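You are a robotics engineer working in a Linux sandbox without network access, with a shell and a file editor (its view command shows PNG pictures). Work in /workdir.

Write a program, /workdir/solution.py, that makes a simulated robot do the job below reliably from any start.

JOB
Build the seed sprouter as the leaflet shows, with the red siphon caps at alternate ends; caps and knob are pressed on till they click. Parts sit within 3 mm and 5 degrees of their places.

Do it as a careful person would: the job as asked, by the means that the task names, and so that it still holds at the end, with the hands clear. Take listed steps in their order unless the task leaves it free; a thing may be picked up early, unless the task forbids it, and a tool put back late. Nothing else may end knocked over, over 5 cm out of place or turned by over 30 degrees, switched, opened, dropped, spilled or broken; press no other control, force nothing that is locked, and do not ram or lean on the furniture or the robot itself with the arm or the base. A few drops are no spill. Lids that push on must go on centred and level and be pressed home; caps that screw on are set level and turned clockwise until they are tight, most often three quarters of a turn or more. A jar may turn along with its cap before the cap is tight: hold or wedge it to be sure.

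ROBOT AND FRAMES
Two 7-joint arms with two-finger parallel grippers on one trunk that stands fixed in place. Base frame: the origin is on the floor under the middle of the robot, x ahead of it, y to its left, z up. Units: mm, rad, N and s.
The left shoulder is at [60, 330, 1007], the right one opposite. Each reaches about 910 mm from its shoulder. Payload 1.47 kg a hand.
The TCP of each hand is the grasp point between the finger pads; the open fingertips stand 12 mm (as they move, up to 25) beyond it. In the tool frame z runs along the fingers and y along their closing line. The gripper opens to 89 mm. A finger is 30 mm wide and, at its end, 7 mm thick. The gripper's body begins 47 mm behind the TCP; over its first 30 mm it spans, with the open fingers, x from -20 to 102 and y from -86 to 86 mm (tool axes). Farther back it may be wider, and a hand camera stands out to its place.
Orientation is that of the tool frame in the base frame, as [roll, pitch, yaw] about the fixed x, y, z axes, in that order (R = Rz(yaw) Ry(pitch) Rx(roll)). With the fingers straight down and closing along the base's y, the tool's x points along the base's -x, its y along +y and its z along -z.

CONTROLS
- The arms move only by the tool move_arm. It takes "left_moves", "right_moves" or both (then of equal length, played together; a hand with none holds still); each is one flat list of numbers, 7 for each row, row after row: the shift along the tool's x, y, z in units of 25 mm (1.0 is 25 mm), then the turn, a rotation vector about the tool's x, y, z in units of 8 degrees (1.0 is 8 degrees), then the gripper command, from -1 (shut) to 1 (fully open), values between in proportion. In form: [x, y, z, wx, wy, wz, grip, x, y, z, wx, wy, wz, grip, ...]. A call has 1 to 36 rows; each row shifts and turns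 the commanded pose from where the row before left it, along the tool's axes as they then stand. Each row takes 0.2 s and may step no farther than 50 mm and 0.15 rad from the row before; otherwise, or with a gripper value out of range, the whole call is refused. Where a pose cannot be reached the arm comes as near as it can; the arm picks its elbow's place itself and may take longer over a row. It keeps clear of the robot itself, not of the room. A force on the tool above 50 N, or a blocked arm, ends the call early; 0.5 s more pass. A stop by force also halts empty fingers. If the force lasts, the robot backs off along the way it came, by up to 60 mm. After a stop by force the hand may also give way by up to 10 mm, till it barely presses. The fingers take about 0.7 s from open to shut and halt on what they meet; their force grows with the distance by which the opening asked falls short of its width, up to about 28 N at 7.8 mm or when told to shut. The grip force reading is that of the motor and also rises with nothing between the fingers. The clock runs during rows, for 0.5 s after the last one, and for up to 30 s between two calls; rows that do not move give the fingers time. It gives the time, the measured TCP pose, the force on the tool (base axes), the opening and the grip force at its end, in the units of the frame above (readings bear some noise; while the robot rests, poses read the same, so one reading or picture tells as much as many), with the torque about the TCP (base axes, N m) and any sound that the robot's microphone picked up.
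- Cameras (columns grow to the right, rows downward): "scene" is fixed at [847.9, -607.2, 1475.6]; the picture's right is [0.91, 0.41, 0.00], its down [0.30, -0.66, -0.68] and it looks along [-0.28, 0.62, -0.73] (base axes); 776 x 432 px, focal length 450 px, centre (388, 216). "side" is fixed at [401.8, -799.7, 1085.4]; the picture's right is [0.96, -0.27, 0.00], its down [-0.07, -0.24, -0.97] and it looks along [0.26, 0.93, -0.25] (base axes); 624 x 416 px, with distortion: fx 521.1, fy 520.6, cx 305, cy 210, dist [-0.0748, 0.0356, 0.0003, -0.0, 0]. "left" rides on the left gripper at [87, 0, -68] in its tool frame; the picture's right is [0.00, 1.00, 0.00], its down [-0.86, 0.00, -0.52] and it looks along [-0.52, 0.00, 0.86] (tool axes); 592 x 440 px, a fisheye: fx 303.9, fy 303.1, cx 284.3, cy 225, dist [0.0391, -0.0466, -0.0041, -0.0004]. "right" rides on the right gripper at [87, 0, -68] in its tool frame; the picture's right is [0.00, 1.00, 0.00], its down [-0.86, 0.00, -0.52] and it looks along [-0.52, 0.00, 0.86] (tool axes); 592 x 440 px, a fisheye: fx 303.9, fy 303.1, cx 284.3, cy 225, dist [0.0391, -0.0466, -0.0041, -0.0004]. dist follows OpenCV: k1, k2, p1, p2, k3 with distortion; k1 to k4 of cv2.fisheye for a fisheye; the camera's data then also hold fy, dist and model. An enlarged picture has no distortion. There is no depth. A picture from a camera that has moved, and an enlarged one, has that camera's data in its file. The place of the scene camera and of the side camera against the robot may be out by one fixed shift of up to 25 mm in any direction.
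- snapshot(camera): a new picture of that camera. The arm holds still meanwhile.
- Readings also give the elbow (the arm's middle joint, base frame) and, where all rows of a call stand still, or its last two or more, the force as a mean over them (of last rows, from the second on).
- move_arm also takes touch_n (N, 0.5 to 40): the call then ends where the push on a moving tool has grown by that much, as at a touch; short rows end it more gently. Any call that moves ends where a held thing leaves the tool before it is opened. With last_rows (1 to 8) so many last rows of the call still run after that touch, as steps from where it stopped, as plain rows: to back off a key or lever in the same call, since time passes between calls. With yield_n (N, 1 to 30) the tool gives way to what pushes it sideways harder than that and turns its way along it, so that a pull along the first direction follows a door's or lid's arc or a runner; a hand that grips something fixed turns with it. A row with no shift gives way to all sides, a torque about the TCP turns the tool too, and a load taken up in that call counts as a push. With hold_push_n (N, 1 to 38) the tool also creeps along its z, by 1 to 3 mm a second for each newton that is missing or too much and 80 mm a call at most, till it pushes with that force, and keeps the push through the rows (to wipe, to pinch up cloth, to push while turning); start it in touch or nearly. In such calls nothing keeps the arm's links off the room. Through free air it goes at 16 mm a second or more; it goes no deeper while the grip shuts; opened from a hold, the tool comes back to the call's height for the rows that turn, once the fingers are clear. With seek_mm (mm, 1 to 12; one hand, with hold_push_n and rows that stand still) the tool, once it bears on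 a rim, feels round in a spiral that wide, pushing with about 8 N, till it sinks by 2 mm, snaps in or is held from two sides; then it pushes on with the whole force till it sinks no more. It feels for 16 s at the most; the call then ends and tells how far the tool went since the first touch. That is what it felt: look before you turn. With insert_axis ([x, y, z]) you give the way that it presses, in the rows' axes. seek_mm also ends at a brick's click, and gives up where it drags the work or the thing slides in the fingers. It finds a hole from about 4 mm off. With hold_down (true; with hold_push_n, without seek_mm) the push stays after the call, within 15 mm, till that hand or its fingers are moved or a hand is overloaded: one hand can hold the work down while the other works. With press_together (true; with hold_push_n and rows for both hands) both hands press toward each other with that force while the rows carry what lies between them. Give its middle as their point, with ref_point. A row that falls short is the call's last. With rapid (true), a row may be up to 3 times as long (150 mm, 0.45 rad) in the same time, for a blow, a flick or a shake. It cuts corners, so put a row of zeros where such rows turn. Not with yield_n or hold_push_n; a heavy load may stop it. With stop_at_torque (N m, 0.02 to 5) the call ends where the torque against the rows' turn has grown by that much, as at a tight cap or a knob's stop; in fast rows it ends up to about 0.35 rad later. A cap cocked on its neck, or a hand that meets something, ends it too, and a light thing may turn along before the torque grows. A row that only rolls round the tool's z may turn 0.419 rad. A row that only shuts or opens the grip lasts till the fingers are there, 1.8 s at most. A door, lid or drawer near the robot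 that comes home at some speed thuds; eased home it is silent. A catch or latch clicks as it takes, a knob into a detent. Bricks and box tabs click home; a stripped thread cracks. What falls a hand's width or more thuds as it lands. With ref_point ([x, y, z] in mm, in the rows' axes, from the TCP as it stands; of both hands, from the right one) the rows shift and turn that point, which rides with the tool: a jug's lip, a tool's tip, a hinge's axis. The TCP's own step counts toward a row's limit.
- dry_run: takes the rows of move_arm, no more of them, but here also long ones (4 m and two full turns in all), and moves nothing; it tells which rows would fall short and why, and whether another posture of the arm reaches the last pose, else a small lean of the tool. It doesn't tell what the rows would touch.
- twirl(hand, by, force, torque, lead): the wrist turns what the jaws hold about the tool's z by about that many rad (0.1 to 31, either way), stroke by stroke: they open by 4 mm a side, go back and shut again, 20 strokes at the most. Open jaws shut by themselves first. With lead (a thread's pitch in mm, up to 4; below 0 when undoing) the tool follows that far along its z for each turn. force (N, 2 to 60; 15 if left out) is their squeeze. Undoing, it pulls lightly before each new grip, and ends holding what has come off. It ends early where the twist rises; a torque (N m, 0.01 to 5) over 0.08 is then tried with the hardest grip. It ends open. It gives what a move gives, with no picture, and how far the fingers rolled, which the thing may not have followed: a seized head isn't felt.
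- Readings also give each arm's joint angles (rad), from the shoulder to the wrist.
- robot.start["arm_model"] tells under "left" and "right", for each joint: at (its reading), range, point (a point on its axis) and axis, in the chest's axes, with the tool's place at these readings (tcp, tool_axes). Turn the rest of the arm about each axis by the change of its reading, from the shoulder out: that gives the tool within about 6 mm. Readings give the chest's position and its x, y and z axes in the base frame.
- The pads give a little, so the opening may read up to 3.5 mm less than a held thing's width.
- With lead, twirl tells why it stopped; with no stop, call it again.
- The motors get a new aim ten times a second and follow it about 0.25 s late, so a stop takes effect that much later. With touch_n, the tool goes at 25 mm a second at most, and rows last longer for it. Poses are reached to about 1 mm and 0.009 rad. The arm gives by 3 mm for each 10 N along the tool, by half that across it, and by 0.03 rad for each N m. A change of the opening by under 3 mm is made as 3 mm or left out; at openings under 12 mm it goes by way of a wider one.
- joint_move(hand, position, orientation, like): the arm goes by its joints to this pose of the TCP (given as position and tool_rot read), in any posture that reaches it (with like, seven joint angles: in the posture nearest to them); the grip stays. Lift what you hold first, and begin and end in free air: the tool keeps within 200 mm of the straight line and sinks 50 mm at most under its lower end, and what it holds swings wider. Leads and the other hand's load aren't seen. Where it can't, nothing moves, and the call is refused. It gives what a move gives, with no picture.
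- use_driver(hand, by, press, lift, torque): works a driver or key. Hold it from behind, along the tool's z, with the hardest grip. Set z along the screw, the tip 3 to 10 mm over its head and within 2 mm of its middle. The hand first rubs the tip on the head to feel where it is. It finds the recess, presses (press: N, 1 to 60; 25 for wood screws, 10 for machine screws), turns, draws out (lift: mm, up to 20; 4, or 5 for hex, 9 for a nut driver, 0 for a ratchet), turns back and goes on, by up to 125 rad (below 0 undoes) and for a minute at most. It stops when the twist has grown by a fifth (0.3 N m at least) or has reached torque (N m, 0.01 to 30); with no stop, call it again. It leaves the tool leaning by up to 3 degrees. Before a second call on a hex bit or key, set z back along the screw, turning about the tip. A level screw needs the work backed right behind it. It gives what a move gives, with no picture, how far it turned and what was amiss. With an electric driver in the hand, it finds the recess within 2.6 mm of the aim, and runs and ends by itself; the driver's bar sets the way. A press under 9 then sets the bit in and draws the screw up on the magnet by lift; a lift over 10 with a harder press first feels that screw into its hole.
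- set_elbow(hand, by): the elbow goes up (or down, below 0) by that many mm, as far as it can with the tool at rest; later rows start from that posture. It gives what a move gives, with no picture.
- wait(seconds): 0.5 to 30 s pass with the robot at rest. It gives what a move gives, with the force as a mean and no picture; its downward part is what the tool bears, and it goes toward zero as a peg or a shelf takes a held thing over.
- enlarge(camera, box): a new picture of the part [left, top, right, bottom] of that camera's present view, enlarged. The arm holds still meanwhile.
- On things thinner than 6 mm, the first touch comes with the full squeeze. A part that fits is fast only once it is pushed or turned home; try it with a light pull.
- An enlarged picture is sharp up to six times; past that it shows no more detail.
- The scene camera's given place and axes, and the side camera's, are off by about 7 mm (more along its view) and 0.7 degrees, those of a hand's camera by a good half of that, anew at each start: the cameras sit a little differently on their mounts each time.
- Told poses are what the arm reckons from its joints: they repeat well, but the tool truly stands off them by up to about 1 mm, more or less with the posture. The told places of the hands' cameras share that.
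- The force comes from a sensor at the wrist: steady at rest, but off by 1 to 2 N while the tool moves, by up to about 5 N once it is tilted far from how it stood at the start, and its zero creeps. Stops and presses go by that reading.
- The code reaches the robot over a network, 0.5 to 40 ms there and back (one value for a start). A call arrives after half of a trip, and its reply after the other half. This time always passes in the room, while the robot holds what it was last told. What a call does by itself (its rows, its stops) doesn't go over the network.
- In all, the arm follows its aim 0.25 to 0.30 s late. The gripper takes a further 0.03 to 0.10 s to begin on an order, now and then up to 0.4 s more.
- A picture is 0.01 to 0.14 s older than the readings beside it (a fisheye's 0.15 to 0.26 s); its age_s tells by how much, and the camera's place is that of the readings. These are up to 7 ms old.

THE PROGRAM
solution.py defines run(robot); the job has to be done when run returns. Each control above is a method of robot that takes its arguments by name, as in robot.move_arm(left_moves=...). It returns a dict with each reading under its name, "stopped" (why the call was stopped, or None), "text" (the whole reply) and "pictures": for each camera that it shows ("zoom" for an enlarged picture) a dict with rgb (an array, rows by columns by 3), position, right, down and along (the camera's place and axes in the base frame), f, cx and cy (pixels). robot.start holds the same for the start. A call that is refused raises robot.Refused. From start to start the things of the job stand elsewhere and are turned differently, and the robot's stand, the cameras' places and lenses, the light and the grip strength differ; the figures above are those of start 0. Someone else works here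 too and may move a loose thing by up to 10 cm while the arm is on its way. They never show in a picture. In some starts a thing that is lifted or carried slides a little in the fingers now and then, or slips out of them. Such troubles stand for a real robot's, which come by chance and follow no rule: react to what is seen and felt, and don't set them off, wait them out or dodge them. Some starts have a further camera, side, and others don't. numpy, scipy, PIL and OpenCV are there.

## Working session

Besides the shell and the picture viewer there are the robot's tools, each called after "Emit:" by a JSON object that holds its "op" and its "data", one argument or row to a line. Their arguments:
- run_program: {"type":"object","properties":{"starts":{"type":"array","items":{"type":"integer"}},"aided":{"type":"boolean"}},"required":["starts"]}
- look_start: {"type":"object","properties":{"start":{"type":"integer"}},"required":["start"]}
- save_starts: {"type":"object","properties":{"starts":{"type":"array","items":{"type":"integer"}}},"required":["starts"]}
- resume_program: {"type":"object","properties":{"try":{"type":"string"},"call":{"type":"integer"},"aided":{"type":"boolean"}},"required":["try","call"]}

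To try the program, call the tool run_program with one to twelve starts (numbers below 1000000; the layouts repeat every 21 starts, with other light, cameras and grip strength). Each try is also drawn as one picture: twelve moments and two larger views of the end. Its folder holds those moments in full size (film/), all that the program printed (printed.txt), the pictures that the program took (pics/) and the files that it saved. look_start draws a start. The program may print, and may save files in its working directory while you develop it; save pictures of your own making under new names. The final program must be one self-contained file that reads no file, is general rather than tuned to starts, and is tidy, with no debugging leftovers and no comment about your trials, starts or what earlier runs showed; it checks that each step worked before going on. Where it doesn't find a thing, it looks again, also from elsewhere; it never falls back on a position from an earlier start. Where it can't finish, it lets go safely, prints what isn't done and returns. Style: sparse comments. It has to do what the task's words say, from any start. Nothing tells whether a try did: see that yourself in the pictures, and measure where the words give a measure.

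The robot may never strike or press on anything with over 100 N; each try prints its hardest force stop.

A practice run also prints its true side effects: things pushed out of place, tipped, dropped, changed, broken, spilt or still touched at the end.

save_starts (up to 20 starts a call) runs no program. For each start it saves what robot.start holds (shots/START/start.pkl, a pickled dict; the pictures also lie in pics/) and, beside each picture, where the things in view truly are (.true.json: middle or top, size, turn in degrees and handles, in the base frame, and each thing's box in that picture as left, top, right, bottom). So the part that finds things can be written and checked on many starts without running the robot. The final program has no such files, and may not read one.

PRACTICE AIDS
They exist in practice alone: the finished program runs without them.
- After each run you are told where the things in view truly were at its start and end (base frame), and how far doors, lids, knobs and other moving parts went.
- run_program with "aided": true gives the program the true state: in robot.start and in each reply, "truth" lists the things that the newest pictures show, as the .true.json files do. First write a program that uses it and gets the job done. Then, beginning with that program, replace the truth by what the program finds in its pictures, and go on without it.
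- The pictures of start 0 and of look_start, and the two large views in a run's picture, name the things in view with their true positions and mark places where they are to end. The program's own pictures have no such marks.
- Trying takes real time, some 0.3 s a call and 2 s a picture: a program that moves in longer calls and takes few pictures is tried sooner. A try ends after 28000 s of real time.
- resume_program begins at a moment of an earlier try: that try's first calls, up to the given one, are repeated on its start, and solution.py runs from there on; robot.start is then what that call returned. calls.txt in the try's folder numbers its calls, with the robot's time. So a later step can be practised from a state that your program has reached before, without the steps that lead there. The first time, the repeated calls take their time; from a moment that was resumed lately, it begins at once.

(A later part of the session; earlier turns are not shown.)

```bash
cd /workdir; cat dev/f_plan.py
```

```text
# What stands where, and how the hands get to it.

ORDER = [TRAY, DIVIDER, CAP] * 3 + [TANK, LID, KNOB]
REGRASP = 1.3


class Part:
    def __init__(self, shape, T):
        self.shape, self.pose = shape, T
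        self.known = False

    @property
    def centre(self):
        return apply(self.pose, self.shape.middle)

    @property
    def toppled(self):
        return self.shape is not self.shape.kind


def tool_on(grip, lean):
    """The tool's pose in a part's frame; a leaning hand holds a small part near the low corner of its pads."""
    x, y, z, yaw, room, _ = grip
    R = hand_down(yaw, lean)
    along = -np.sign(lean) * min(room, abs(lean))
    z += (PAD - abs(along)) * np.sin(np.radians(abs(lean)))
    return pose((x, y, z) - R @ (along, 0, TIP), R)


def tool_round(centre, height, yaw, lean):
    """The tool's pose that pinches the middle of a small part, at a height over the ground, from any side."""
    R, sin, cos = hand_down(yaw, lean), np.sin(np.radians(abs(lean))), np.cos(np.radians(lean))
    along = np.clip(PAD - (height - 1 - 3 * cos) / (sin + 1e-6), 0, 10)
    depth = (height - 1 - (PAD - along) * sin) / cos
    return pose(centre - R @ (-np.sign(lean) * along, 0, TIP - depth), R)


def lowest_tip(T):
    return apply(T, [(-PAD, 0, TIP), (PAD, 0, TIP)])[:, 2].min()


class Scene:
    def __init__(self):
        self.board = None
        self.loose = []
        self.holders, self.cloth = [], np.zeros((0, 2))
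        self.stack, self.top = [], None
        self.divided, self.lean = False, np.zeros(2)
        self.failed = []

    @property
    def ground(self):
        return self.board[2, 3] + BOARD.height

    def without(self, *parts):
        rest = copy.copy(self)
        rest.loose = [part for part in self.loose if part not in parts]
        return rest

    def stack_height(self):
        """How far the underside of the stack's top part is above the board."""
        return sum(shape.height - FOOT for shape in self.stack[:-1])

    def skyline(self):
        """A height that nothing on the board reaches."""
        return -np.inf if self.board is None else self.ground + self.stack_height() + BASIN.height

    def stack_box(self, depth=0.0):
        top = self.stack[-1].height + (PIN_TOP - LID.height) * (self.stack[-1] is LID) - depth
        below = self.stack_height()
        return self.top @ pose((0, 0, (top - below) / 2)), np.array([68, 48, (top + below) / 2])

    def stack_boxes(self):
        if not self.stack:
            return []
        shape = self.stack[-1]
        if shape is LID:
            return [self.stack_box(PIN_TOP - LID.height + 4)]
        divider = [DIVIDER.box(raised(self.top, FLOOR))] * self.divided
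        return [self.stack_box(shape.height), *walls(shape, self.top), *divider]

    def loose_boxes(self, but=None):
        carriers = [self.carrier(part) for part in [*self.loose, but] if part]
        return [box for part in self.loose if part is not but
                for box in (walls(part.shape, part.pose) if part in carriers else [part.shape.box(part.pose)])]

    def carrier(self, part):
        """The loose container, or the lid, that a small part lies in or on."""
        return next((other for other in self.loose if part.shape.half[0] < 20 < other.shape.half[0]
                     and (np.abs(apply(inv(other.pose), part.centre)) < other.shape.half)[:2].all()), None)

    def over_board(self, T, margin=0.0):
        return (np.abs(apply(inv(self.board), T[:3, 3])[:2]) < BOARD.half[:2] - margin).all()

    def on_board(self, part):
        return self.over_board(part.pose) and abs(part.pose[2, 3] - self.ground) < 6 and not self.carrier(part)

    def off_cloth(self, part):
        """The direction away from cloth that a cap or knob lies against; zero where there is none."""
        apart = part.centre[:2] - self.cloth
        distance = np.linalg.norm(apart, axis=1)
        return unit(np.r_[apart[distance < 40].sum(0), 0]) * (part.shape.round and (distance < 22).any())

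    def astray(self, part):
        """Whether a part is a divider that stands outside the holders."""
        return part.shape is DIVIDER and all(np.linalg.norm((part.pose - T)[:2, 3]) > 10 for T, _ in self.holders)

    def surfaces(self):
        """The board and the table under it."""
        return [BOARD.box(self.board), (self.board @ pose((250, 0, -50)), np.array([430.0, 900, 50]))]

    def room(self):
        """The leaflet behind the board, and the space beyond the board's ends."""
        leaflet = self.board @ pose((280, 0, 135), rot((0, np.radians(35), 0))), np.array([15.0, 200, 175])
        ends = [(self.board @ pose((0, y, 300)), np.array([500.0, 50, 400])) for y in (-700, 680)]
        return [leaflet, *ends]

    def obstacles(self, but=None):
        return self.room() + self.stack_boxes() + self.loose_boxes(but)

    def effort(self, arm, T, gap, rise, obstacles):
        """How awkward it is to come down to a tool pose; infinite where it can't be done."""
        strain = max(arm.strain(T), arm.strain(raised(T, rise)))
        if strain >= 1 or gaps(arm.bulk(T), self.surfaces() + self.holders).min() < 5:
            return np.inf
        height = lowest_tip(T) - self.ground
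        room = gaps(arm.body(T, gap), obstacles + self.holders * int(height < 8) + self.surfaces()[:int(height < -5)]).min()
        if room < 1:
            return np.inf
        cloth = (self.cloth - apply(T, UP * TIP)[:2]) @ rot(UP * yaw_of(T @ pose(R=hand_down(0))))[:2, :2]
        snag = (np.abs(cloth + (5, 0)) < (PAD + 9, gap / 2 + 10)).all(1).sum() / 25
        again = sum(np.linalg.norm((F - T)[:2, 3]) < 70 and np.abs(F - T)[:3, :3].max() < 0.2 for F in self.failed)
        climb = (at_height(T, z) for z in np.arange(T[2, 3] + rise, self.skyline() + 60, 25))
        hemmed_in = any(gaps(arm.body(arm.within_reach(P), gap), obstacles).min() < 3 for P in climb if arm.strain(P) > 0.97)
        return strain ** 2 + 2 * ramp(room, 12, 0) ** 2 + 0.02 * abs(arm.twist(T) - 3) + snag + 0.6 * again + 2 * hemmed_in

    def plan(self, part, targets, arms):
        """The effort of the easiest way to bring a part to one of the targets, and the way: arm, grasp and both poses."""
        shape, obstacles = part.shape, self.obstacles(part)
        best = np.inf, None
        for lean, arm, grip in itertools.product(shape.leans, arms, shape.grips):
            G = tool_on(grip, lean)
            cost = shape.leans[lean] + grip[-1]
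            choice = []
            for poses, rise in (([part.pose], 45), (targets or [part.pose], 50)):
                if cost < best[0]:
                    poses = [T @ S for T in poses for S in shape.turns]
                    costs = [self.effort(arm, T @ G, shape.opening, rise, obstacles) for T in poses]
                    cost += min(costs)
                    choice.append(poses[np.argmin(costs)])
            if cost < best[0]:
                best = cost, (arm, G, *choice)
        return best

    def route(self, arm, B):
        """The lowest way to B on which the hand and its load stay in reach and clear of things."""
        A = arm.aim
        obstacles = self.obstacles(arm.load) + self.holders + [(raised(T, -8), half) for T, half in self.surfaces()]

        def room(T):
            return gaps(arm.volume(T), obstacles).min() if arm.strain(T) < 1 else -np.inf

        def lowest(T, floor):
            heights = floor + np.arange(0, 300, 10)
            return next((z for z in heights if room(arm.within_reach(at_height(T, z))) > 18), floor)

        straight = [A, *arm.sweep(A, B)]
        ends = min(room(A), room(B))
        best = min(0.5, ends - 1), None
        for rise in (0, None, 40, 100, 170, 240):
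            way = straight[1:]
            if rise is not None:
                heights = [lowest(T, rise + (min(A[2, 3], B[2, 3]) if arm.load else T[2, 3])) for T in straight[1:-1]]
                heights = maximum_filter1d([A[2, 3], *heights, B[2, 3]], 3)
                climb, descent = ([(T, z) for z in np.arange(T[2, 3] + 40, top - 20, 40)]
                                  for T, top in ((A, heights[0]), (B, heights[-1])))
                way = [arm.within_reach(at_height(T, z)) for T, z in [*climb, *zip(straight, heights), *descent[::-1]]] + [B]
            steps = [(P, Q) for P, Q in zip([A, *way], way) if np.abs(P - Q).max() > 1e-6]
            way = [Q for _, Q in steps]
            least = min((room(T) for P, Q in steps for T in between(P, Q, 18)), default=ends)
            if least >= min(12, ends - 1):
                return way
            best = max(best, (least, way), key=lambda option: option[0])
        if not best[1]:
            self.failed.append(B)
            raise Trouble("there is no clear way for the hand")
        return best[1]

    def free_places(self, shape, yaws, but=None):
        """Poses all over the board, with the distance from each to the fixed things and to every loose part."""
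        places = [at_height(self.board @ flat(x, y, 0, yaw), self.ground) for yaw in yaws
                  for y in np.arange(-330, 331, 10) for x in np.arange(-145, 140, 5 if shape in CONTAINERS else 10)]
        extent = np.abs(np.array([inv(self.board)[:3, :3] @ T[:3, :3] for T in places])) @ shape.half
        inside = np.abs(apply(inv(self.board), [T[:3, 3] for T in places]))[:, 0] + extent[:, 0] < BOARD.half[0] - 4
        places = [T for T, ok in zip(places, inside) if ok]
        boxes = [shape.box(T) for T in places]
        fixed = gaps(boxes, self.room() + self.holders + ([self.stack_box()] if self.stack else [])).min(1)
        return places, fixed, {part: gaps(boxes, [part.shape.box(part.pose)])[:, 0] for part in self.loose if part is not but}

    def seats(self, shape):
        """The poses in which a part belongs on the stack. A tray goes on the one below end for end."""
        below = self.stack[-1]
        if shape is CAP:
            return [self.top @ flat(*POST[:2], FLOOR - 0.6)]
        if shape in (DIVIDER, KNOB):
            return [self.top @ flat(0, 0, FLOOR if shape is DIVIDER else LID.height)]
        return [self.top @ S @ flat(0, 0, below.height - FOOT, np.pi) for S in below.turns]

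    def nearest(self, shape):
        parts = [part for part in self.loose if part.shape.kind is shape]
        return sorted(parts, key=lambda part: 0 if self.carrier(part) else np.linalg.norm((part.pose - self.top)[:2, 3]))

    def rehearse(self, site, gone, arms):
        """The effort of the whole build at a site."""
        trial = self.without(*gone)
        trial.stack, trial.top = [BASIN], site
        total = 0
        for shape in ORDER:
            for part in trial.nearest(shape)[:1]:
                total += min(trial.plan(part, trial.seats(shape), arms)[0], 3)
                trial.loose.remove(part)
            if shape in STACKED:
                trial.top, trial.stack = trial.seats(shape)[0], [*trial.stack, shape]
        return total

    def building_site(self, basin, arms):
        """A place for the basin that both arms reach, and the small parts that are in its way."""
        places, fixed, apart = self.free_places(BASIN, np.radians([90, 60, 120, 0]), basin)
        xy = np.array([T[:2, 3] for T in places])
        reach = np.max([np.linalg.norm(xy - arm.shoulder[:2], axis=1) for arm in arms], 0)
        cost = (np.maximum(reach - 620, 0) / 70) ** 3 + 0.5 * np.abs([T[0, 0] for T in places]) + 5 * ramp(fixed, 40, 15)
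        near = {part: gap < (45 if part.shape is KNOB else 32) for part, gap in apart.items() if part.shape.round}
        for part, gap in apart.items():
            if part in near:
                cost += np.where(near[part], 1.2, 0.3 * ramp(gap, 70, 30))
            else:
                cost += 3 * ramp(gap, 35, 10) + 100 * (gap < 10)
        options = []
        for i in cheapest(cost, xy, 5):
            in_way = [part for part in near if near[part][i]]
            options.append((cost[i] + 0.5 * self.rehearse(places[i], [basin, *in_way], arms), places[i], in_way))
        return min(options, key=lambda option: option[0])[1:]

    def resting_places(self, part, arms, count=3, keep_off=()):
        """Free places on the board where a part can be put down and taken up again, the handiest first."""
        shape = part.shape
        places, fixed, apart = self.free_places(shape, np.arange(0, TURN / len(shape.turns) - 0.01, TURN / 8), part)
        xy = np.array([T[:2, 3] for T in places])
        reach = np.min([np.linalg.norm(xy - arm.shoulder[:2], axis=1) for arm in arms], 0)
        gap = np.min([fixed, *apart.values()], 0)
        cost = ramp(reach, 570, 720) * 3 + 3 * ramp(gap, 45, 10) + np.linalg.norm(xy - part.pose[:2, 3], axis=1) / 300
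        cost += 3 * ramp(BOARD.half[0] - np.abs(apply(inv(self.board), [T[:3, 3] for T in places])[:, 0]), 60, 15)
        for box in [*keep_off, *([self.stack_box()] if self.stack else [])]:
            cost += 5 * ramp(gaps([shape.box(T) for T in places], [box])[:, 0], 70, 30)
        cost[gap < 8] = np.inf
        return [places[i] for i in cheapest(cost, np.c_[xy, [40 * yaw_of(T) for T in places]], count)]

    def handier_places(self, part, targets, arms, effort):
        """Places from which a part is brought to the targets with much less than the given effort."""
        places = self.resting_places(part, arms, 14)
        costs = [self.without(part).plan(Part(part.shape, T), targets, arms)[0] for T in places]
        return [T for T, cost in zip(places, costs) if cost < min(effort - REGRASP, min(costs) + 0.6)]

    def tipping(self, part, arms):
        """An arm and the tool's poses to take up a toppled cap or knob and to set it down turned toward upright."""
        shape, obstacles, centre = part.shape, self.obstacles(part), part.centre
        inverted = len(shape.turns) > 1
        places = [T[:3, 3] + shape.middle for T in self.without(part).resting_places(Part(shape.kind, part.pose), arms, 8)]
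        best = 8, None
        for arm, (first, last) in itertools.product(arms, ((47, -28), (-28, 47))):
            yaws = range(0, 360, 15) if inverted else [np.degrees(yaw_of(part.pose)) + 180 * (first < last)]
            takes = [tool_round(centre, shape.half[2], yaw, first) for yaw in yaws]
            costs = [self.effort(arm, A, shape.opening, 45, obstacles) for A in takes]
            A = takes[np.argmin(costs)]
            for place, yaw in itertools.product(places if min(costs) < best[0] else [], range(0, 360, 30)):
                B = pose(place, hand_down(yaw, last)) @ pose(-apply(inv(A), centre))
                B = raised(B, max(0, self.ground - lowest_tip(B)))
                ends = [B, tool_round(place, shape.half[0], yaw, first)] if inverted else [B]
                cost = min(costs) + sum(self.effort(arm, T, shape.opening, 45, obstacles) for T in ends)
                if cost < best[0]:
                    best = cost, (arm, A, B)
        return best[1]

    def slides(self, part):
        """The shortest ways, as lists of shifts, on which a part can slide over the board to the places round it."""
        in_way = self.obstacles(part) + self.holders
        least = np.minimum(gaps([part.shape.box(part.pose)], in_way), 4) - 1
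        axes = rot(UP * yaw_of(part.pose))[:, :2] * 10
        ways, cells = {(0, 0): [np.zeros(3)]}, [(0, 0)]
        for i, j in cells:
            for cell in ((i + 1, j), (i - 1, j), (i, j + 1), (i, j - 1)):
                T = shifted(part.pose, axes @ cell)
                if cell not in ways and len(ways[i, j]) < 17 and self.over_board(T, min(25, 7 * len(ways[i, j]))):
                    if (gaps([part.shape.box(T)], in_way) > least).all():
                        ways[cell] = [*ways[i, j], axes @ cell]
                        cells.append(cell)
        return [ways[i, j] for i, j in cells[1:] if i % 2 == j % 2 == 0]

    def dragging(self, part, targets, arms):
        """An arm, its pose with the fingertips on a part, and the shifts that bring the part to where it can be taken."""
        shape, rest = part.shape, self.without(part)
        obstacles = self.obstacles(part)
        top = pose(apply(part.pose, UP * shape.height))
        hands = [(arm, top @ tool_on((0, 0, 0, yaw, PAD, 0), lean), cost)
                 for arm in arms for yaw in range(0, 360, 30) for lean, cost in LEANS.items()]
        hands = [(arm, T, cost + self.effort(arm, T, 0, 45, obstacles)) for arm, T, cost in hands]
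        best = np.inf, None
        for way in self.slides(part):
            there = len(way) / 5
            if there < best[0]:
                there += rest.plan(Part(shape, shifted(part.pose, way[-1])), targets, arms)[0]
            for arm, T, cost in hands:
                if there + cost / 3 < best[0]:
                    cost += max(self.effort(arm, shifted(T, v), 0, 45, obstacles) for v in way[2::2])
                    best = min(best, (there + cost / 3, (arm, T, way)), key=lambda option: option[0])
        return best[1]

    def meeting(self, giver, taker):
        """The tools' poses in which one hand takes by its faces a divider that the other holds by its edges."""
        obstacles = self.obstacles(giver.load) + self.surfaces()
        held = giver.held @ FLAT_DIVIDER.frame @ pose(DIVIDER.middle)
        ways = [held @ pose(R=np.diag(signs)) @ pose(-DIVIDER.middle) for signs in ((1, 1, 1), (-1, 1, -1), (1, -1, -1), (-1, -1, 1))]
        grasps = [(D, tool_on(grip, lean), lean) for D in ways for grip in DIVIDER.grips[1:] for lean in (0, -16, 16)]
        best = np.inf, None
        for x, y, z, yaw in itertools.product((590, 650), range(-200, 201, 100), range(100, 301, 50), (150, 180, 210)):
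            A = pose((x, y, self.ground + z), hand_down(yaw) @ rot((-giver.side * np.pi / 4, 0, 0)))
            for D, G, lean in grasps:
                B = A @ D @ G
                poses = [(arm, T @ pose(-UP * back)) for arm, T in ((giver, A), (taker, B)) for back in (0, 50)]
                strain = max(arm.strain(T) for arm, T in poses)
                cost = strain + z / 400 + abs(y) / 1000 + abs(yaw - 180) / 300 + abs(lean) / 50
                if cost < best[0] and strain < 0.9 and B[2, 2] < 0:
                    hands = giver.body(A, 40), taker.body(B, 20)
                    if gaps(*hands).min() > 3 and gaps(hands[0] + hands[1], obstacles).min() > 25:
                        best = cost, (A, D, G)
        if not best[1]:
            raise Trouble("the hands can't meet")
        return best[1]


def cheapest(cost, where, count):
    """The indices of the lowest costs at places that lie apart."""
    cost, best = cost.copy(), []
    while len(best) < count and cost.min() < np.inf:
        best.append(np.argmin(cost))
        cost[np.linalg.norm(where - where[best[-1]], axis=1) < 28] = np.inf
    return best
```

```bash
cd /workdir; cat dev/b_shapes.py dev/d_survey.py
```

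```text
# Parts. Each has its origin in the middle of its underside, z up; a tray's post is at its +x end.

def outline(a, b, r, arcs, along_x, along_y):
    """Corner points of a rounded rectangle with half sizes a and b, anticlockwise."""
    centres = np.array([(1, 1), (-1, 1), (-1, -1), (1, -1), (1, 1)]) * (a - r, b - r)
    points = []
    for k in range(4):
        turns = (k + np.arange(arcs + 1) / max(arcs, 1)) * np.pi / 2
        arc = r * np.c_[np.cos(turns), np.sin(turns)]
        steps = along_y if k % 2 else along_x
        points += list(centres[k] + arc[:-1])
        points += [centres[k] + (centres[k + 1] - centres[k]) * i / steps + arc[-1] for i in range(steps)]
    return np.array(points)


def lofted(rings, arcs, along_x=0, along_y=0):
    """Edges of the surface through the rings (a, b, r, z, kind), listed from the bottom up and inward.

    An edge is (start, end, normal of one face, normal of the other, sharp, within the outline).
    """
    V = np.array([np.c_[p, np.full(len(p), z)] for a, b, r, z, _ in rings
                  for p in [outline(a, b, r, arcs, along_x, along_y)]])
    W = np.roll(V, -1, axis=1)
    N = unit(np.cross(W[:-1] - V[:-1], V[1:] - V[:-1]))
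    ends = np.broadcast_to(UP, V[:1].shape)
    N = np.concatenate([-ends, N, ends])
    edges = []
    for i, (*_, kind) in enumerate(rings):
        for j in range(V.shape[1]):
            if kind != "hidden":
                edges.append((V[i, j], W[i, j], N[i, j], N[i + 1, j], kind != "smooth", kind == "inner"))
            if i and kind != "inner" and "hidden" != kind and N[i, j] @ N[i, j - 1] < 0.9999:
                count = int(np.ceil(np.linalg.norm(V[i, j] - V[i - 1, j]) / 7))
                cuts = np.linspace(V[i - 1, j], V[i, j], count + 1)
                edges += [(p, q, N[i, j - 1], N[i, j], arcs == 0, False) for p, q in zip(cuts, cuts[1:])]
    return edges


def turned(profile, arcs):
    return lofted([(r, r, r, z, kind) for r, z, kind in profile], arcs)


def container(foot, height):
    return lofted([(68, 48, 8, foot, "sharp"), (68, 48, 8, height, "sharp"),
                   (66.3, 46.3, 6.3, height, "inner"), (65, 45, 5, height - 1.3, "inner"),
                   (65, 45, 5, foot + 2, "hidden")], 3, 10, 7)


def lid_edges():
    edges = lofted([(68, 48, 8, 5, "sharp"), (68, 48, 8, 8, "sharp")], 3, 10, 7)
    for x in (-52, -46, -40, -34, 34, 40, 46, 52):
        for side in (-1, 1):
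            for y in (-15, -5, 5):
                p = np.array([x + side * 1.0, y, 8.0])
                edges.append((p, p + (0, 10, 0), UP, np.array([-side * 0.01, 0, -1.0]), True, False))
    return edges


def finger_edges():
    """The outline of the open fingers in the tool frame, as the hand's camera sees it."""
    lines = [((15, 52.1, 8), (15, 52.1, -7), (0, 1, 0), (1, 0, 0)),
             ((13.8, 47.2, 11.7), (13.8, 51, 11.7), (0, 0, 1), (1, 0, 0)),
             ((10, 44.6, 10.8), (-10, 44.6, 10.8), (0, 0, 1), (0, -1, 0)),
             ((-14.6, 44.6, 6), (-14.6, 44.6, -22), (-1, 0, 0), (0, -1, 0))]
    edges = []
    for mirror in ((1, 1, 1), (1, -1, 1)):
        for a, b, n1, n2 in np.array(lines, float) * mirror:
            cuts = np.linspace(a, b, 6)
            edges += [(p, q, n1, n2, True, False) for p, q in zip(cuts, cuts[1:])]
    return edges


OPEN, TIP, PAD = 88.8, 25.2, 14.0
LEANS = {lean: abs(lean) / 25 for lean in (0, 8, -8, 16, -16, 24, -24, 32, 40)}


class Shape:
    """A kind of part, lying one way up. Its grips are (x, y, fingertips' height, tool's yaw, room on the pads, cost)."""

    def __init__(self, name, colour, half, height, edges, grips=(), width=3.0, symmetry=2):
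        self.name, self.colour, self.height = name, colour, height
        self.half = np.array([*half, height / 2])
        self.middle = UP * height / 2
        self.start, self.end, self.n1, self.n2, self.sharp, self.inner = map(np.array, zip(*edges))
        self.grips, self.width, self.leans = grips, width, LEANS
        self.opening = min(width + (12 if min(half) < 13 else 15), OPEN)
        self.turns = [flat(0, 0, 0, TURN * k / symmetry) for k in range(symmetry)]
        self.round = max(half) < 20
        self.kind, self.frame, self.ways = self, np.eye(4), [self]

    def toppled(self, degrees, grips, width, symmetry):
        """Adds the way the part lies when it is tipped about its y axis."""
        R = rot((0, np.radians(degrees), 0))
        low, high = (self.start @ R.T).min(0), (self.start @ R.T).max(0)
        frame = pose(-np.r_[(low + high)[:2] / 2, low[2]], R)
        edges = zip(apply(frame, self.start), apply(frame, self.end), self.n1 @ R.T, self.n2 @ R.T, self.sharp, self.inner)
        shape = Shape(self.name, self.colour, (high - low)[:2] / 2, (high - low)[2], edges, grips, width, symmetry)
        shape.kind, shape.frame = self, frame
        self.ways.append(shape)
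        return shape

    def box(self, T, margin=0.0):
        return T @ pose(self.middle), self.half + margin

    def corners(self, T):
        return apply(T, self.middle + self.half * list(itertools.product((-1, 1), repeat=3)))


def wall_grips(z, places):
    ends = [(x, y, z, yaw, 0, abs(y) / 30) for x in (-66.5, 66.5) for y in (0, -22, 22) for yaw in (90, 270)]
    return ends + [(x, y, z, yaw, 0, 0) for x in places for y in (-46.5, 46.5) for yaw in (0, 180)]


def pinches(z, room, yaws=(0,)):
    """Grips on a small part, with the middle of the pads or near one of their sides."""
    return [(d * np.cos(np.radians(yaw)), d * np.sin(np.radians(yaw)), z, yaw, room * (d == 0), abs(d) / 9)
            for d in (0, -9.5, 9.5) for yaw in yaws]


BASIN = Shape("drip basin", "white", (68, 48), 40, container(0, 40), wall_grips(22, (0,)))
TRAY = Shape("seed tray", "green", (68, 48), 38, container(5, 38), wall_grips(21, (-30, 30)), symmetry=1)
TANK = Shape("water tank", "blue", (68, 48), 38, container(5, 38), wall_grips(21, (0,)))
LID = Shape("lid", "white", (68, 48), 8, lid_edges(), [(0, 0, 8.3, yaw, 8, 0) for yaw in range(0, 180, 30)], 8)
DIVIDER = Shape("divider", "white", (1.5, 44.5), 24,
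                lofted([(0.95, 42.6, 0, 0, "sharp"), (1.5, 44.6, 0, 2, "smooth"),
                        (1.5, 44.6, 0, 22, "smooth"), (0.95, 42.6, 0, 24, "sharp")], 0, 2, 10),
                [(0, y, 11.5, 90, 0, abs(y) / 30) for y in (0, -18, 18)])
CAP = Shape("siphon cap", "red", (8, 8), 16, turned([(8, 0, "sharp"), (8, 14, "sharp"), (6, 16, "sharp")], 3),
            pinches(3, 6), 16, 24)
KNOB = Shape("knob", "green", (13, 13), 22,
             turned([(11.1, 0, "sharp"), (12.95, 11, "smooth"), (13, 18, "smooth"), (12, 19.8, "smooth"),
                     (5.4, 22, "smooth")], 8), pinches(4, 4), 26, 24)
CAP.toppled(180, pinches(3, 6), 16, 24)
CAP.toppled(90, pinches(1.5, 4, (0, 90, 180, 270)), 16, 1)
KNOB.toppled(180, pinches(3, 4), 26, 24)
KNOB.toppled(80, pinches(4, 4, (0, 180)), 26, 1)
FLAT_DIVIDER = DIVIDER.toppled(90, [(0, y, 0.2, 90, 0, 0) for y in (-28, 28)], 24, 2)
FLAT_DIVIDER.leans = {8: 0, -8: 0, 16: 0.7, -16: 0.7}
LID.leans = {lean: 5 * cost for lean, cost in LEANS.items()}
FINGERS = Shape("fingers", "black", (15, 52), 24, finger_edges())
BOARD = Shape("board", "wood", (150, 410), 16,
              lofted([(150, 410, 6, 0, "sharp"), (150, 410, 6, 16, "sharp")], 1, 12, 32))
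CONTAINERS, STACKED = (BASIN, TRAY, TANK), (TRAY, TANK, LID)
POST = np.array([44.0, 0.0, 17.3])
FOOT, FLOOR, PIN_TOP = 5.0, 7.4, 19.0


def walls(shape, T):
    """Boxes for the walls of a container, or for the pin of the lid."""
    sides = [((x, 0, 19), (1.5, 48, 19)) for x in (-66.5, 66.5)] + [((0, y, 19), (68, 1.5, 19)) for y in (-46.5, 46.5)]
    pin = [((0, 0, PIN_TOP / 2), (4, 4, PIN_TOP / 2))]
    return [(T @ pose(centre), np.array(half)) for centre, half in (pin if shape is LID else sides)]


def tip_reach(gap):
    """How far the fingertips stand beyond the TCP."""
    return np.interp(gap, (25, 45, 65, 80, 89), (25.2, 23.9, 20.5, 16, 12))


def hand_boxes(T, gap):
    """Boxes round what the hand's own camera sees of it."""
    tip = tip_reach(gap)
    parts = [((0, 0, -80), (34, 90, 35))]
    for side in (-1, 1):
        parts += [((0, side * (gap / 2 + 4.2), tip - 21), (15.5, 3.8, 21.5)),
                  ((0, side * (gap / 2 + 7), tip - 29), (12, 6.5, 21.5)),
                  ((0, side * (gap / 2 + 28), tip - 62), (13, 28, 22))]
    return [(T @ pose(centre), np.array(half, float)) for centre, half in parts]


# Finding the parts in pictures taken from above.

CELL = 2.0
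CLOSE = (12, 8, 5, 3, 1.5, 1.2)
GRID = np.dstack(np.meshgrid(np.arange(430, 961, CELL), np.arange(-640, 900, CELL), indexing="ij"))


def plan_views(views, z, boxes, stride=1):
    """The pictures laid out on the plane at height z, and how far each can be trusted there."""
    grid = GRID[::stride, ::stride]
    P = np.dstack([grid, np.full(grid.shape[:2], z)]).astype(np.float32)
    for view in views:
        coarse = P[::3, ::3]
        sight = unit(coarse - view.eye)
        seen = (sight @ view.camera[:3, 2] > 0.58) & ~view.hidden(coarse, [*boxes, *view.hand])
        trust = cv2.resize(seen * np.clip(-sight[..., 2], 0, 1) ** 4, P.shape[1::-1])
        uv = view.project(P)
        yield view.sample(uv), trust * view.shows(uv)


def colour_map(views, colour, z, boxes=(), stride=1):
    total = weight = 0
    for rgb, trust in plan_views(views, z, boxes, stride):
        total, weight = total + likeness(rgb, colour) * trust, weight + trust
    return (total / (weight + 1e-3)).astype(np.float32)


def footprint(T, half, margin=0.0):
    return (np.abs((GRID - T[:2, 3]) @ rot(UP * yaw_of(T))[:2, :2]) < np.add(half[:2], margin)).all(-1)


def match_rectangle(image, half, border, yaws, cell=CELL, penalty=0.6):
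    """For each cell, how well a filled rectangle with an empty border fits there, and at which turn."""
    n = int((np.hypot(*half) + border) / cell) + 2
    xy = np.dstack(np.mgrid[-n:n + 1, -n:n + 1]) * cell
    scores = []
    for yaw in yaws:
        outside = (np.abs(xy @ rot(UP * yaw)[:2, :2]) - half).max(-1)
        inner, ring = outside < 0, (outside > border / 3) & (outside < border)
        kernel = inner / inner.sum() - penalty * ring / ring.sum()
        scores.append(cv2.filter2D(image, -1, kernel.astype(np.float32), borderType=cv2.BORDER_CONSTANT))
    return np.max(scores, 0), np.asarray(yaws)[np.argmax(scores, 0)]


def rectangles(image, half, border, z, count, least, stride=2, penalty=0.6):
    image = image.copy()
    found = []
    for _ in range(count):
        score, yaw = match_rectangle(image[::stride, ::stride], half, border, np.radians(np.arange(0, 180, 5)),
                                     CELL * stride, penalty)
        for T in found:
            score[footprint(T, half, min(half) + 4)[::stride, ::stride]] = 0
        cell = np.unravel_index(np.argmax(score), score.shape)
        if score[cell] < least:
            break
        found.append(flat(*GRID[::stride, ::stride][cell], z, yaw[cell]))
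        image[footprint(found[-1], half, 4)] = 0
    return found


def find_board(views):
    """The pose of the board's underside, with x across it and away from the robot."""
    best = (-1, None)
    for z in np.arange(690, 830, 10):
        wood = colour_map(views, "wood", z, stride=3)
        score, yaw = match_rectangle(wood, BOARD.half[:2], 24, np.radians(np.arange(-8, 9, 2)), 3 * CELL, 1.0)
        cell = np.unravel_index(np.argmax(score), score.shape)
        if score[cell] > best[0]:
            best = score[cell], flat(*GRID[::3, ::3][cell], z - BOARD.height, yaw[cell])
    fit = Fit(views, BOARD, best[1], spread(15, 15, 0.05, 2), (20, 12, 8, 8))
    if fit.score < 0.25:
        raise Trouble("the board is not in sight")
    return flat(*fit.pose[:3, 3], yaw_of(fit.pose))


def fit_leaning(views, shape, guess, boxes=(), reaches=(14, 9, 6, 4, 3)):
    """Fits a part that may be leaning on something; a poor fit is tried again crosswise, from each of its corners."""

    def best(guesses, angles):
        leans = [(0, 0, 0), *(np.radians(angle) * side * axis for angle in angles for side in (-1, 1) for axis in np.eye(3)[:2])]
        fits = (Fit(views, shape, T, spread(15, 8, 10, 12), reaches, boxes,
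                    T @ pose(shape.middle + UP * 25 * np.linalg.norm(lean), rot(lean)) @ pose(-shape.middle), 20)
                for T in guesses for lean in leans)
        return max(fits, key=lambda fit: fit.merit)

    fit = best([guess], [12])
    if 0.17 < fit.score < 0.43 and shape.half[0] > 20:
        for _ in range(2):
            crosswise = [fit.pose @ flat(x, y, 0, np.pi / 2) for x in (-20, 20) for y in (-20, 20)]
            fit = max(fit, best(crosswise, []), key=lambda fit: fit.merit)
        fit = max(fit, best([fit.pose, guess], [14, 28]), key=lambda fit: fit.merit)
    return fit


def find_stack(views, shape, last):
    """The pose of the stack's top part, near where it last stood and turned about the same way; unchanged if it is covered."""
    z = last[2, 3]
    image = colour_map(views, shape.colour, z + 0.8 * shape.height) * footprint(last, shape.half, 130)
    guesses = [last, *rectangles(image, shape.half[:2], 16, z, 2, 0.2)]
    fit = max((Fit(views, shape, T, spread(12, 1.5, 0.5, 8), (14, 9, 6, 4, 3)) for T in guesses), key=lambda fit: fit.score)
    note("find_stack", fit.score, fit.pose[:3, 3])  #dbg
    if fit.score < 0.3:
        return last
    return flat(*fit.pose[:2, 3], z, yaw_of(last) + wrap(yaw_of(fit.pose) - yaw_of(last), np.pi))


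def find_cloth(views, board):
    """The cells off the board that a checked cloth covers."""
    checks = (colour_map(views, "pink", board[2, 3] + 20) > 0.4) & ~footprint(board, BOARD.half, 10)
    checks &= cv2.blur(checks.astype(np.float32), (35, 35)) > 0.12
    return cv2.morphologyEx(checks.astype(np.uint8), cv2.MORPH_CLOSE, cv2.getStructuringElement(cv2.MORPH_ELLIPSE, (19, 19))) > 0


def blobs(views, shape, z, boxes, free):
    """Places where something of a small part's colour and size shows, the best first."""
    found = []
    size = np.pi * shape.half[0] ** 2 / CELL ** 2
    for rgb, trust in plan_views(views, z + 4, boxes):
        mask = (likeness(rgb, shape.colour) > 0.5) & (trust > 0.15)
        count, _, stats, centres = cv2.connectedComponentsWithStats(mask.astype(np.uint8))
        for (*_, area), (column, row) in zip(stats[1:], centres[1:]):
            cell = int(round(row)), int(round(column))
            if 0.15 * size < area < 3.5 * size and free[cell]:
                found.append((min(area / size, 1) * trust[cell], GRID[cell]))
    places = []
    for _, xy in sorted(found, key=lambda item: -item[0]):
        if all(np.linalg.norm(xy - other) > 1.7 * shape.half[0] for other in places):
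            places.append(xy)
    return [flat(*xy, z + 4 - shape.height / 2) for xy in places]


def seek(views, shape, z, free, boxes, count):
    """Fits of a shape to the things of its colour and size that rest in the free cells at about a height."""
    if shape.round:
        fits = [Fit(views, shape, T, spread(8, 10, 1, 1), (10, 8, 4, 3), boxes) for T in blobs(views, shape, z, boxes, free)]
    elif shape is DIVIDER:
        guesses = rectangles(colour_map(views, "white", z + 24, boxes) * free, (2.5, 44), 14, z, count + 1, 0.15, 1, 0.8)
        fits = [Fit(views, shape, T, spread(6, 2, 2, 5), (6, 4, 3), boxes) for T in guesses]
    else:
        image = colour_map(views, shape.colour, z + 0.6 * shape.height, boxes) * free
        guesses = rectangles(image, shape.half[:2], min(16, shape.half[0]), z, count + 1, 0.35, 1 + (shape in STACKED))
        fits = [fit_leaning(views, shape, T, boxes) for T in guesses]
    return [fit for fit in fits if free[footprint(fit.pose, (CELL, CELL))].any()]


def find_parts(views, board, cloth, wanted, stack):
    """Fits of the loose parts on the board and the table, the likeliest of each kind first."""
    z = board[2, 3] + BOARD.height
    boxes = [stack] if stack else []
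    free = ~footprint(board @ pose((BOARD.half[0] + 115, 0, 0)), (100, 200))
    if stack:
        free &= ~footprint(*stack, 6)
    found = []

    def keep(fits, least):
        for fit in sorted(fits, key=lambda fit: -fit.score):
            others = [other for other in found if other.shape.kind is fit.shape.kind]
            apart = all(np.linalg.norm(fit.pose[:2, 3] - other.pose[:2, 3]) > 12 for other in others)
            if fit.score > least and apart and len(others) < wanted[fit.shape.kind] + 3 * (fit.shape.half[0] < 20):
                found.append(fit)

    for shape in (TRAY, TANK):
        keep(seek(views, shape, z, free, boxes, wanted[shape]) if wanted[shape] else [], 0.2)
    white = colour_map(views, "white", z + 12, boxes) * free * footprint(board, BOARD.half, -3)
    keep([max((fit_leaning(views, shape, T, boxes) for shape in (BASIN, LID)), key=lambda fit: fit.score)
          for T in rectangles(white, LID.half[:2], 16, z, 3, 0.3)], 0.3)
    large = found.copy()

    def seek_small(shape, region, count=1):
        # What has fallen into a part of another colour shows there, too.
        solid = [fit for fit in large if fit.shape.colour == shape.colour or shape is DIVIDER]
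        region = region & free & ~np.any([footprint(fit.pose, fit.shape.half, 5) for fit in solid], 0)
        hiding = boxes + [fit.shape.box(fit.pose, 4 * (fit.shape is not LID)) for fit in solid]
        hiding += [box for fit in large for box in walls(fit.shape, fit.pose)]
        return seek(views, shape, z, region, hiding, count) if wanted[shape.kind] else []

    keep(seek_small(DIVIDER, footprint(board, BOARD.half, -25), wanted[DIVIDER])
         + seek_small(FLAT_DIVIDER, footprint(board, BOARD.half, -3)), 0.18)
    keep(seek_small(CAP, ~cloth), 0.1)
    keep(seek_small(KNOB, free), 0.1)
    return found


def find_fallen(views, kind, top, z, boxes):
    """The fit of a part that has fallen onto the stack, if there is one."""
    free = footprint(top, BASIN.half, 60 if kind in STACKED else -4)
    fits = [fit for shape in kind.ways[:1 if kind.round else None] for fit in seek(views, shape, z, free, boxes, 0)]
    note("fallen", [(fit.score, fit.pose[:3, 3]) for fit in fits])  #dbg
    fits = [fit for fit in fits if fit.score > (0.3 if kind in STACKED else 0.22) and fit.pose[2, 3] > z - 16]
    return sorted(fits, key=lambda fit: fit.score)[-1:]


def find_on_lid(view, lid, boxes):
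    """The fit of a divider that has fallen onto the loose lid, if there is one; only its edges show there."""
    guesses = itertools.product(range(-80, 81, 16), range(-60, 61, 15), [LID.height], np.radians(range(0, 180, 30)))
    fits = [Fit([view], FLAT_DIVIDER, lid @ flat(*guess), spread(12, 2, 4, 15), (12, 7, 4, 2, 1.2), boxes, tries=30)
            for guess in guesses]
    note("on lid", max(fit.score for fit in fits))  #dbg
    fits = [fit for fit in fits if fit.score > 0.55 and (np.abs(offset(lid, fit.pose)[:2]) < LID.half[:2] + 20).all()]
    return sorted(fits, key=lambda fit: fit.merit)[-1:]


def fit_round(view, kind, xy, ground, doubt, boxes):
    """Fits a cap or knob that stands upright, stands on its head or lies on its side."""
    upright, inverted, lying = kind.ways
    fits = [Fit([view], shape, flat(*xy, ground), spread(8, doubt, 0.5, 0.5), CLOSE, boxes) for shape in (upright, inverted)]
    turns = np.linspace(0, TURN, 16, endpoint=False)
    circle = np.c_[np.cos(turns), np.sin(turns), 0 * turns]
    hole, rim = (np.median(view.sample(view.project(apply(fits[1].pose, circle * r + UP * kind.height))[None], 1).max(2))
                 for r in (2, 0.55 * kind.half[0] + 2))
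    sides = [Fit([view], lying, flat(*xy, ground, yaw), spread(8, doubt, 2, 15), CLOSE, boxes, tries=30) for yaw in turns]
    note("sides", hole / rim, np.array([f.merit for f in fits]), max(f.merit for f in sides))  #dbg
    if max(fit.merit for fit in sides) > max(fit.merit for fit in fits):
        return max(sides, key=lambda fit: fit.merit)
    return fits[int(hole < 0.65 * rim)]


def post_end(view, T):
    """How much more the tray's +x end looks like the post than the other end: a bright top, dark beside it."""
    turns = np.linspace(0, TURN, 16, endpoint=False)
    circle = np.c_[np.cos(turns), np.sin(turns), 0 * turns]
    spots = np.array([(x, y, 0) for x in np.arange(-2, 2.1, 0.5) for y in np.arange(-2, 2.1, 0.5)])
    marks = []
    for end in (1, -1):
        centres = POST * (end, 1, 1) + spots[:, None]
        top, *rings = (np.log(view.sample(view.project(apply(T, centres + r * circle)), 0.5)[..., 1] + 8)
                       for r in (1.8, 3.6, 4.2, 4.8))
        drop = top - np.min(rings, 0)
        marks.append(np.median(np.minimum(drop[:, :8], drop[:, 8:]), 1).max())
    return marks[0] - marks[1]
```

```bash
cd /workdir; cat dev/a_geom.py dev/c_vision.py
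```

```text
"""Builds the seed sprouter: basin, three trays with cap and divider, tank, lid and knob."""
import contextlib
import copy
import functools
import itertools
from collections import Counter

import cv2
import numpy as np
from scipy.ndimage import maximum_filter1d
from scipy.spatial.transform import Rotation

UP = np.array([0.0, 0.0, 1.0])
TURN = 2 * np.pi


def unit(v):
    return v / np.maximum(np.linalg.norm(v, axis=-1, keepdims=True), 1e-12)


def rot(v):
    return Rotation.from_rotvec(np.asarray(v, float)).as_matrix()


def rotvec(R):
    return Rotation.from_matrix(R[:3, :3]).as_rotvec()


def pose(p=(0, 0, 0), R=None):
    T = np.eye(4)
    T[:3, 3] = p
    if R is not None:
        T[:3, :3] = R
    return T


def flat(x, y, z, yaw=0.0):
    return pose((x, y, z), rot(UP * yaw))


def inv(T):
    return pose(-T[:3, :3].T @ T[:3, 3], T[:3, :3].T)


def apply(T, P):
    return np.asarray(P, float) @ T[:3, :3].T + T[:3, 3]


def nudge(d):
    return pose(d[:3], rot(d[3:]))


def offset(A, B):
    """The shift and turn from A to B, in A's axes."""
    D = inv(A) @ B
    return np.r_[D[:3, 3], rotvec(D)]


def shifted(T, v):
    return pose(T[:3, 3] + v, T[:3, :3])


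def raised(T, h):
    return shifted(T, UP * h)


def at_height(T, z):
    return raised(T, z - T[2, 3])


def yaw_of(T):
    return np.arctan2(T[1, 0] - T[0, 1], T[0, 0] + T[1, 1])


def tilt_of(T):
    return np.degrees(np.arccos(np.clip(T[2, 2], -1, 1)))


def wrap(a, period=TURN):
    return (a + period / 2) % period - period / 2


def hand_down(yaw, lean=0.0):
    """Tool axes with the fingers down; a positive lean raises the camera's side (degrees)."""
    return rot(UP * np.radians(yaw)) @ np.diag([-1.0, 1.0, -1.0]) @ rot((0, np.radians(lean), 0))


class Trouble(Exception):
    """A step did not go as planned."""


# Pictures and the fitting of shapes to their edges.

def ramp(x, low, high):
    return np.clip((x - low) / (high - low), 0, 1)


def likeness(rgb, colour):
    """How well colours match a named one, from 0 to 1."""
    r, g, b = np.moveaxis(np.log(np.maximum(rgb, 0) + 8.0), -1, 0)
    if colour == "any":
        return np.ones_like(r)
    if colour == "green":
        return ramp(np.minimum(g - r, g - b), 0.06, 0.2)
    if colour == "blue":
        return ramp(np.minimum(b - r - 0.15, b - g), 0.05, 0.2)
    if colour == "red":
        return ramp(r - np.maximum(g, b), 0.55, 0.85)
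    if colour == "pink":
        return ramp(r - g - np.abs(g - b), 0.08, 0.2)
    if colour == "wood":
        return ramp(r - b, 0.2, 0.33) * ramp(r - g, 0.0, 0.08) * ramp(r - g, 0.6, 0.45) * ramp(g - b, 0.05, 0.15)
    if colour == "black":
        return ramp(np.maximum(np.maximum(r, g), b), 4.2, 3.9)
    spread = np.maximum(np.maximum(r, g), b) - np.minimum(np.minimum(r, g), b)
    return ramp(spread, 0.33, 0.18) * ramp(g, 3.6, 4.0)


def white_balance(rgb):
    """Gains that make the palest surfaces in a picture an even light grey."""
    logs = np.log(rgb.reshape(-1, 3)[::3] + 1.0)
    logs = logs[logs.max(1) < np.log(250)]
    pale = logs[logs[:, 2] > np.percentile(logs[:, 2], 75)]
    cast = pale - pale[:, 1:2]
    pale = pale[np.abs(cast - np.median(cast, 0)).max(1) < 0.12]
    return 160 / np.exp(pale.mean(0))


def camera_pose(picture):
    axes = np.array([picture["right"], picture["down"], picture["along"]], float).T
    return pose(picture["position"], Rotation.from_matrix(axes).as_matrix())


class View:
    """A picture with the pose of its camera (in the base frame, or in the tool's for a held thing)."""

    def __init__(self, picture, camera, hand=(), balance=1.0):
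        self.picture, self.camera, self.hand = picture, camera, hand
        self.rgb = np.minimum(picture["rgb"] * balance, 255 * np.min(balance)).astype(np.float32)
        self.eye = camera[:3, 3]
        self.blurs = {}
        self.balance = balance  #dbg

    def project(self, P):
        c = self.picture
        x, y, z = np.moveaxis((np.asarray(P, float) - self.eye) @ self.camera[:3, :3], -1, 0)
        if c.get("model") == "fisheye":
            r = np.hypot(x, y) + 1e-9
            t = np.minimum(np.arctan2(r, z), 1.3)
            scale = t * np.polyval([*c["dist"][::-1], 1], t * t) / r
        else:
            scale = 1 / np.maximum(z, 1e-3)
        return np.stack([c["cx"] - 0.5 + c["f"] * x * scale, c["cy"] - 0.5 + c.get("fy", c["f"]) * y * scale], -1)

    def shows(self, uv, border=2):
        h, w = self.rgb.shape[:2]
        return (uv > border).all(-1) & (uv < (w - 1 - border, h - 1 - border)).all(-1)

    def sample(self, uv, blur=0.0):
        blur = round(2 * blur) / 2
        if blur not in self.blurs:
            self.blurs[blur] = cv2.GaussianBlur(self.rgb, (0, 0), blur) if blur else self.rgb
        uv = np.clip(uv, -9, 9999).astype(np.float32)
        return cv2.remap(self.blurs[blur], uv[..., 0], uv[..., 1], cv2.INTER_LINEAR, borderMode=cv2.BORDER_REPLICATE)

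    def hidden(self, P, boxes):
        """Whether one of the boxes (pose, half sizes) stands between the camera and each point."""
        out = np.zeros(P.shape[:-1], bool)
        for T, half in boxes:
            eye = apply(inv(T), self.eye)
            ray = apply(inv(T), P) - eye
            ray = np.where(np.abs(ray) < 1e-9, 1e-9, ray)
            a, b = (-half - eye) / ray, (half - eye) / ray
            enter, leave = np.minimum(a, b).max(-1), np.maximum(a, b).min(-1)
            out |= (enter < leave) & (enter < 1) & (leave > 0)
        return out


def edge_clues(view, shape, T, reach, boxes):
    """Seeks steps in colour within reach (mm) of each visible edge.

    Gives how each edge moves with the pose, the steps' offsets (both in mm across the line of
    sight), the steps' weights, the size of a pixel, and which edges were used.
    """
    local = (shape.start + shape.end) / 2
    sight = unit(apply(inv(T), view.eye) - local)
    facing1, facing2 = (shape.n1 * sight).sum(1) > 0, (shape.n2 * sight).sum(1) > 0
    contour = facing1 != facing2
    P = apply(T, local)
    a, b = view.project(apply(T, shape.start)), view.project(apply(T, shape.end))
    used = (contour | (facing1 & shape.sharp)) & view.shows(a) & view.shows(b) & (np.linalg.norm(b - a, axis=1) > 0.7)
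    used &= ~view.hidden(P, [*boxes, *view.hand])
    if reach > 7:
        used &= contour & ~shape.inner
    index = np.flatnonzero(used)
    if not len(index):
        return np.zeros((0, 6)), np.zeros((0, 4)), np.zeros((0, 4)), np.zeros(0), index
    local, P, a, b = local[index], P[index], a[index], b[index]
    outer = (contour & ~shape.inner)[index]
    across = unit(b - a)[:, ::-1] * (1, -1)
    centre = view.project(P)
    grad = np.stack([((view.project(P + 0.1 * e) - centre) * across).sum(1) * 10 for e in T[:3, :3].T], 1)
    n1, n2 = shape.n1[index], shape.n2[index]
    outward = np.where(contour[index, None], n1 + n2, (n1 - n2) * np.where(n1[:, 2:] < n2[:, 2:], 1, -1))
    sign = np.where((grad * outward).sum(1) < 0, -1, 1)[:, None]
    pixel = 1 / np.linalg.norm(grad, axis=1)
    across, grad = across * sign, grad * sign * pixel[:, None]
    step = max(reach / np.median(pixel), 4.0) / 20
    blur = max(0.5, 0.7 * step)
    margin = int(np.ceil(2.0 * max(step, 1.0) / step))
    offsets = np.arange(-20 - margin, 21 + margin) * step
    spots = a[:, None] + (b - a)[:, None] * np.linspace(0.1, 0.9, 7)[:, None]
    uv = spots[:, :, None] + across[:, None, None] * offsets[:, None]
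    profile = view.sample(uv.reshape(-1, len(offsets), 2), blur).reshape(len(index), 7, -1, 3).mean(1)
    half = max(1, int(round(0.8 / step)))
    mid = np.arange(margin, margin + 41)
    slope = profile[:, mid + half] - profile[:, mid - half]
    change = np.linalg.norm(slope, axis=2)
    contrast = change / (np.linalg.norm(profile[:, mid], axis=2) + 40)
    match = likeness(profile, shape.colour)
    inside, outside = match[:, mid - margin], match[:, mid + margin]
    if shape.round:
        deeper = offsets[mid] - shape.half[0] / 10 / pixel[:, None]
        deeper = view.sample(centre[:, None] + across[:, None] * deeper[..., None], blur)
        inside = np.maximum(inside, likeness(deeper, shape.colour))
    lit_from_above = np.where(slope.sum(2) < 0, 1.0, 0.4)
    gate = np.where(outer[:, None], inside * (1 - outside * (0.85 if reach > 7 else 0.6)),
                    np.minimum(inside, outside) * lit_from_above)
    low, top, high = change[:, :-2], change[:, 1:-1], change[:, 2:]
    peak = (top > low) & (top >= high)
    shift = np.where(peak, 0.5 * (low - high) / np.minimum(low - 2 * top + high, -1e-6), 0)
    weight = peak * (gate * contrast ** 2 / (contrast ** 2 + 0.06 ** 2))[:, 1:-1]
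    where = (offsets[mid[1:-1]] + shift * step) * pixel[:, None]
    best = np.argsort(-weight, axis=1)[:, :4]
    where, weight = np.take_along_axis(where, best, 1), np.take_along_axis(weight, best, 1)
    return np.c_[grad, np.cross(local, grad)], where, weight, pixel, index


def spread(shift, height, tilt, turn):
    """Confidence in a pose from its uncertainties in mm and degrees, as an inverse covariance."""
    return np.diag(1 / np.r_[shift, shift, height, np.radians([tilt, tilt, turn])] ** 2)


def seen_from(T, trust):
    """The confidence in a part's pose, given that in the pose of a frame in which the part is at T."""
    R, p = T[:3, :3], T[:3, 3]
    carry = np.block([[R, np.cross(p, R.T).T], [0 * R, R]])
    return carry.T @ trust @ carry


class Fit:
    """The pose at which a shape's edges best match those in the views, starting from a guess."""

    def __init__(self, views, shape, guess, trust, reaches, boxes=(), start=None, tries=60):
        random = np.random.default_rng(0)
        self.shape, self.pose = shape, guess if start is None else start
        for stage, reach in enumerate(reaches, 1):
            clues = [edge_clues(view, shape, self.pose, reach, boxes) for view in views]
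            J, where, weight, pixel, self.edges = map(np.concatenate, zip(*clues))
            before = offset(guess, self.pose)
            room = np.linalg.inv(J.T @ J / max(len(J), 1) * (4 / reach) ** 2 + trust)
            d = random.standard_normal((1 if stage == len(reaches) else tries, 6)) @ np.linalg.cholesky(room).T
            d *= np.linspace(0, 1.2, len(d))[:, None]
            for share in (0.25, 0.18, 0.13, 0.1, 0.08, 0.08):
                sigma = np.maximum(share * reach, 0.6 * pixel)
                miss = where - (d @ J.T)[..., None]
                odds = weight * np.exp(-0.5 * (miss / sigma[:, None]) ** 2)
                total = odds.sum(2)
                miss = (odds * miss).sum(2) / (total + 1e-9)
                support = total / (total + 0.15)
                w = support / (1.5 * sigma) ** 2
                info = J.T @ (J * w[..., None])
                pull = (w * miss) @ J - (before + d) @ trust
                d = d + np.linalg.solve(info + trust, pull[..., None])[..., 0]
            merit = np.log1p(odds.max(2) / 0.15).sum(1) - ((before + d) @ trust * (before + d)).sum(1)
            best = np.argmax(merit)
            self.pose = self.pose @ nudge(d[best])
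        self.count = len(self.edges)
        self.info, self.miss, self.support, self.merit = info[best], miss[best], support[best], merit[best]
        self.score = self.support.sum() / max(self.count, 20 * len(views) ** 0.5)
```

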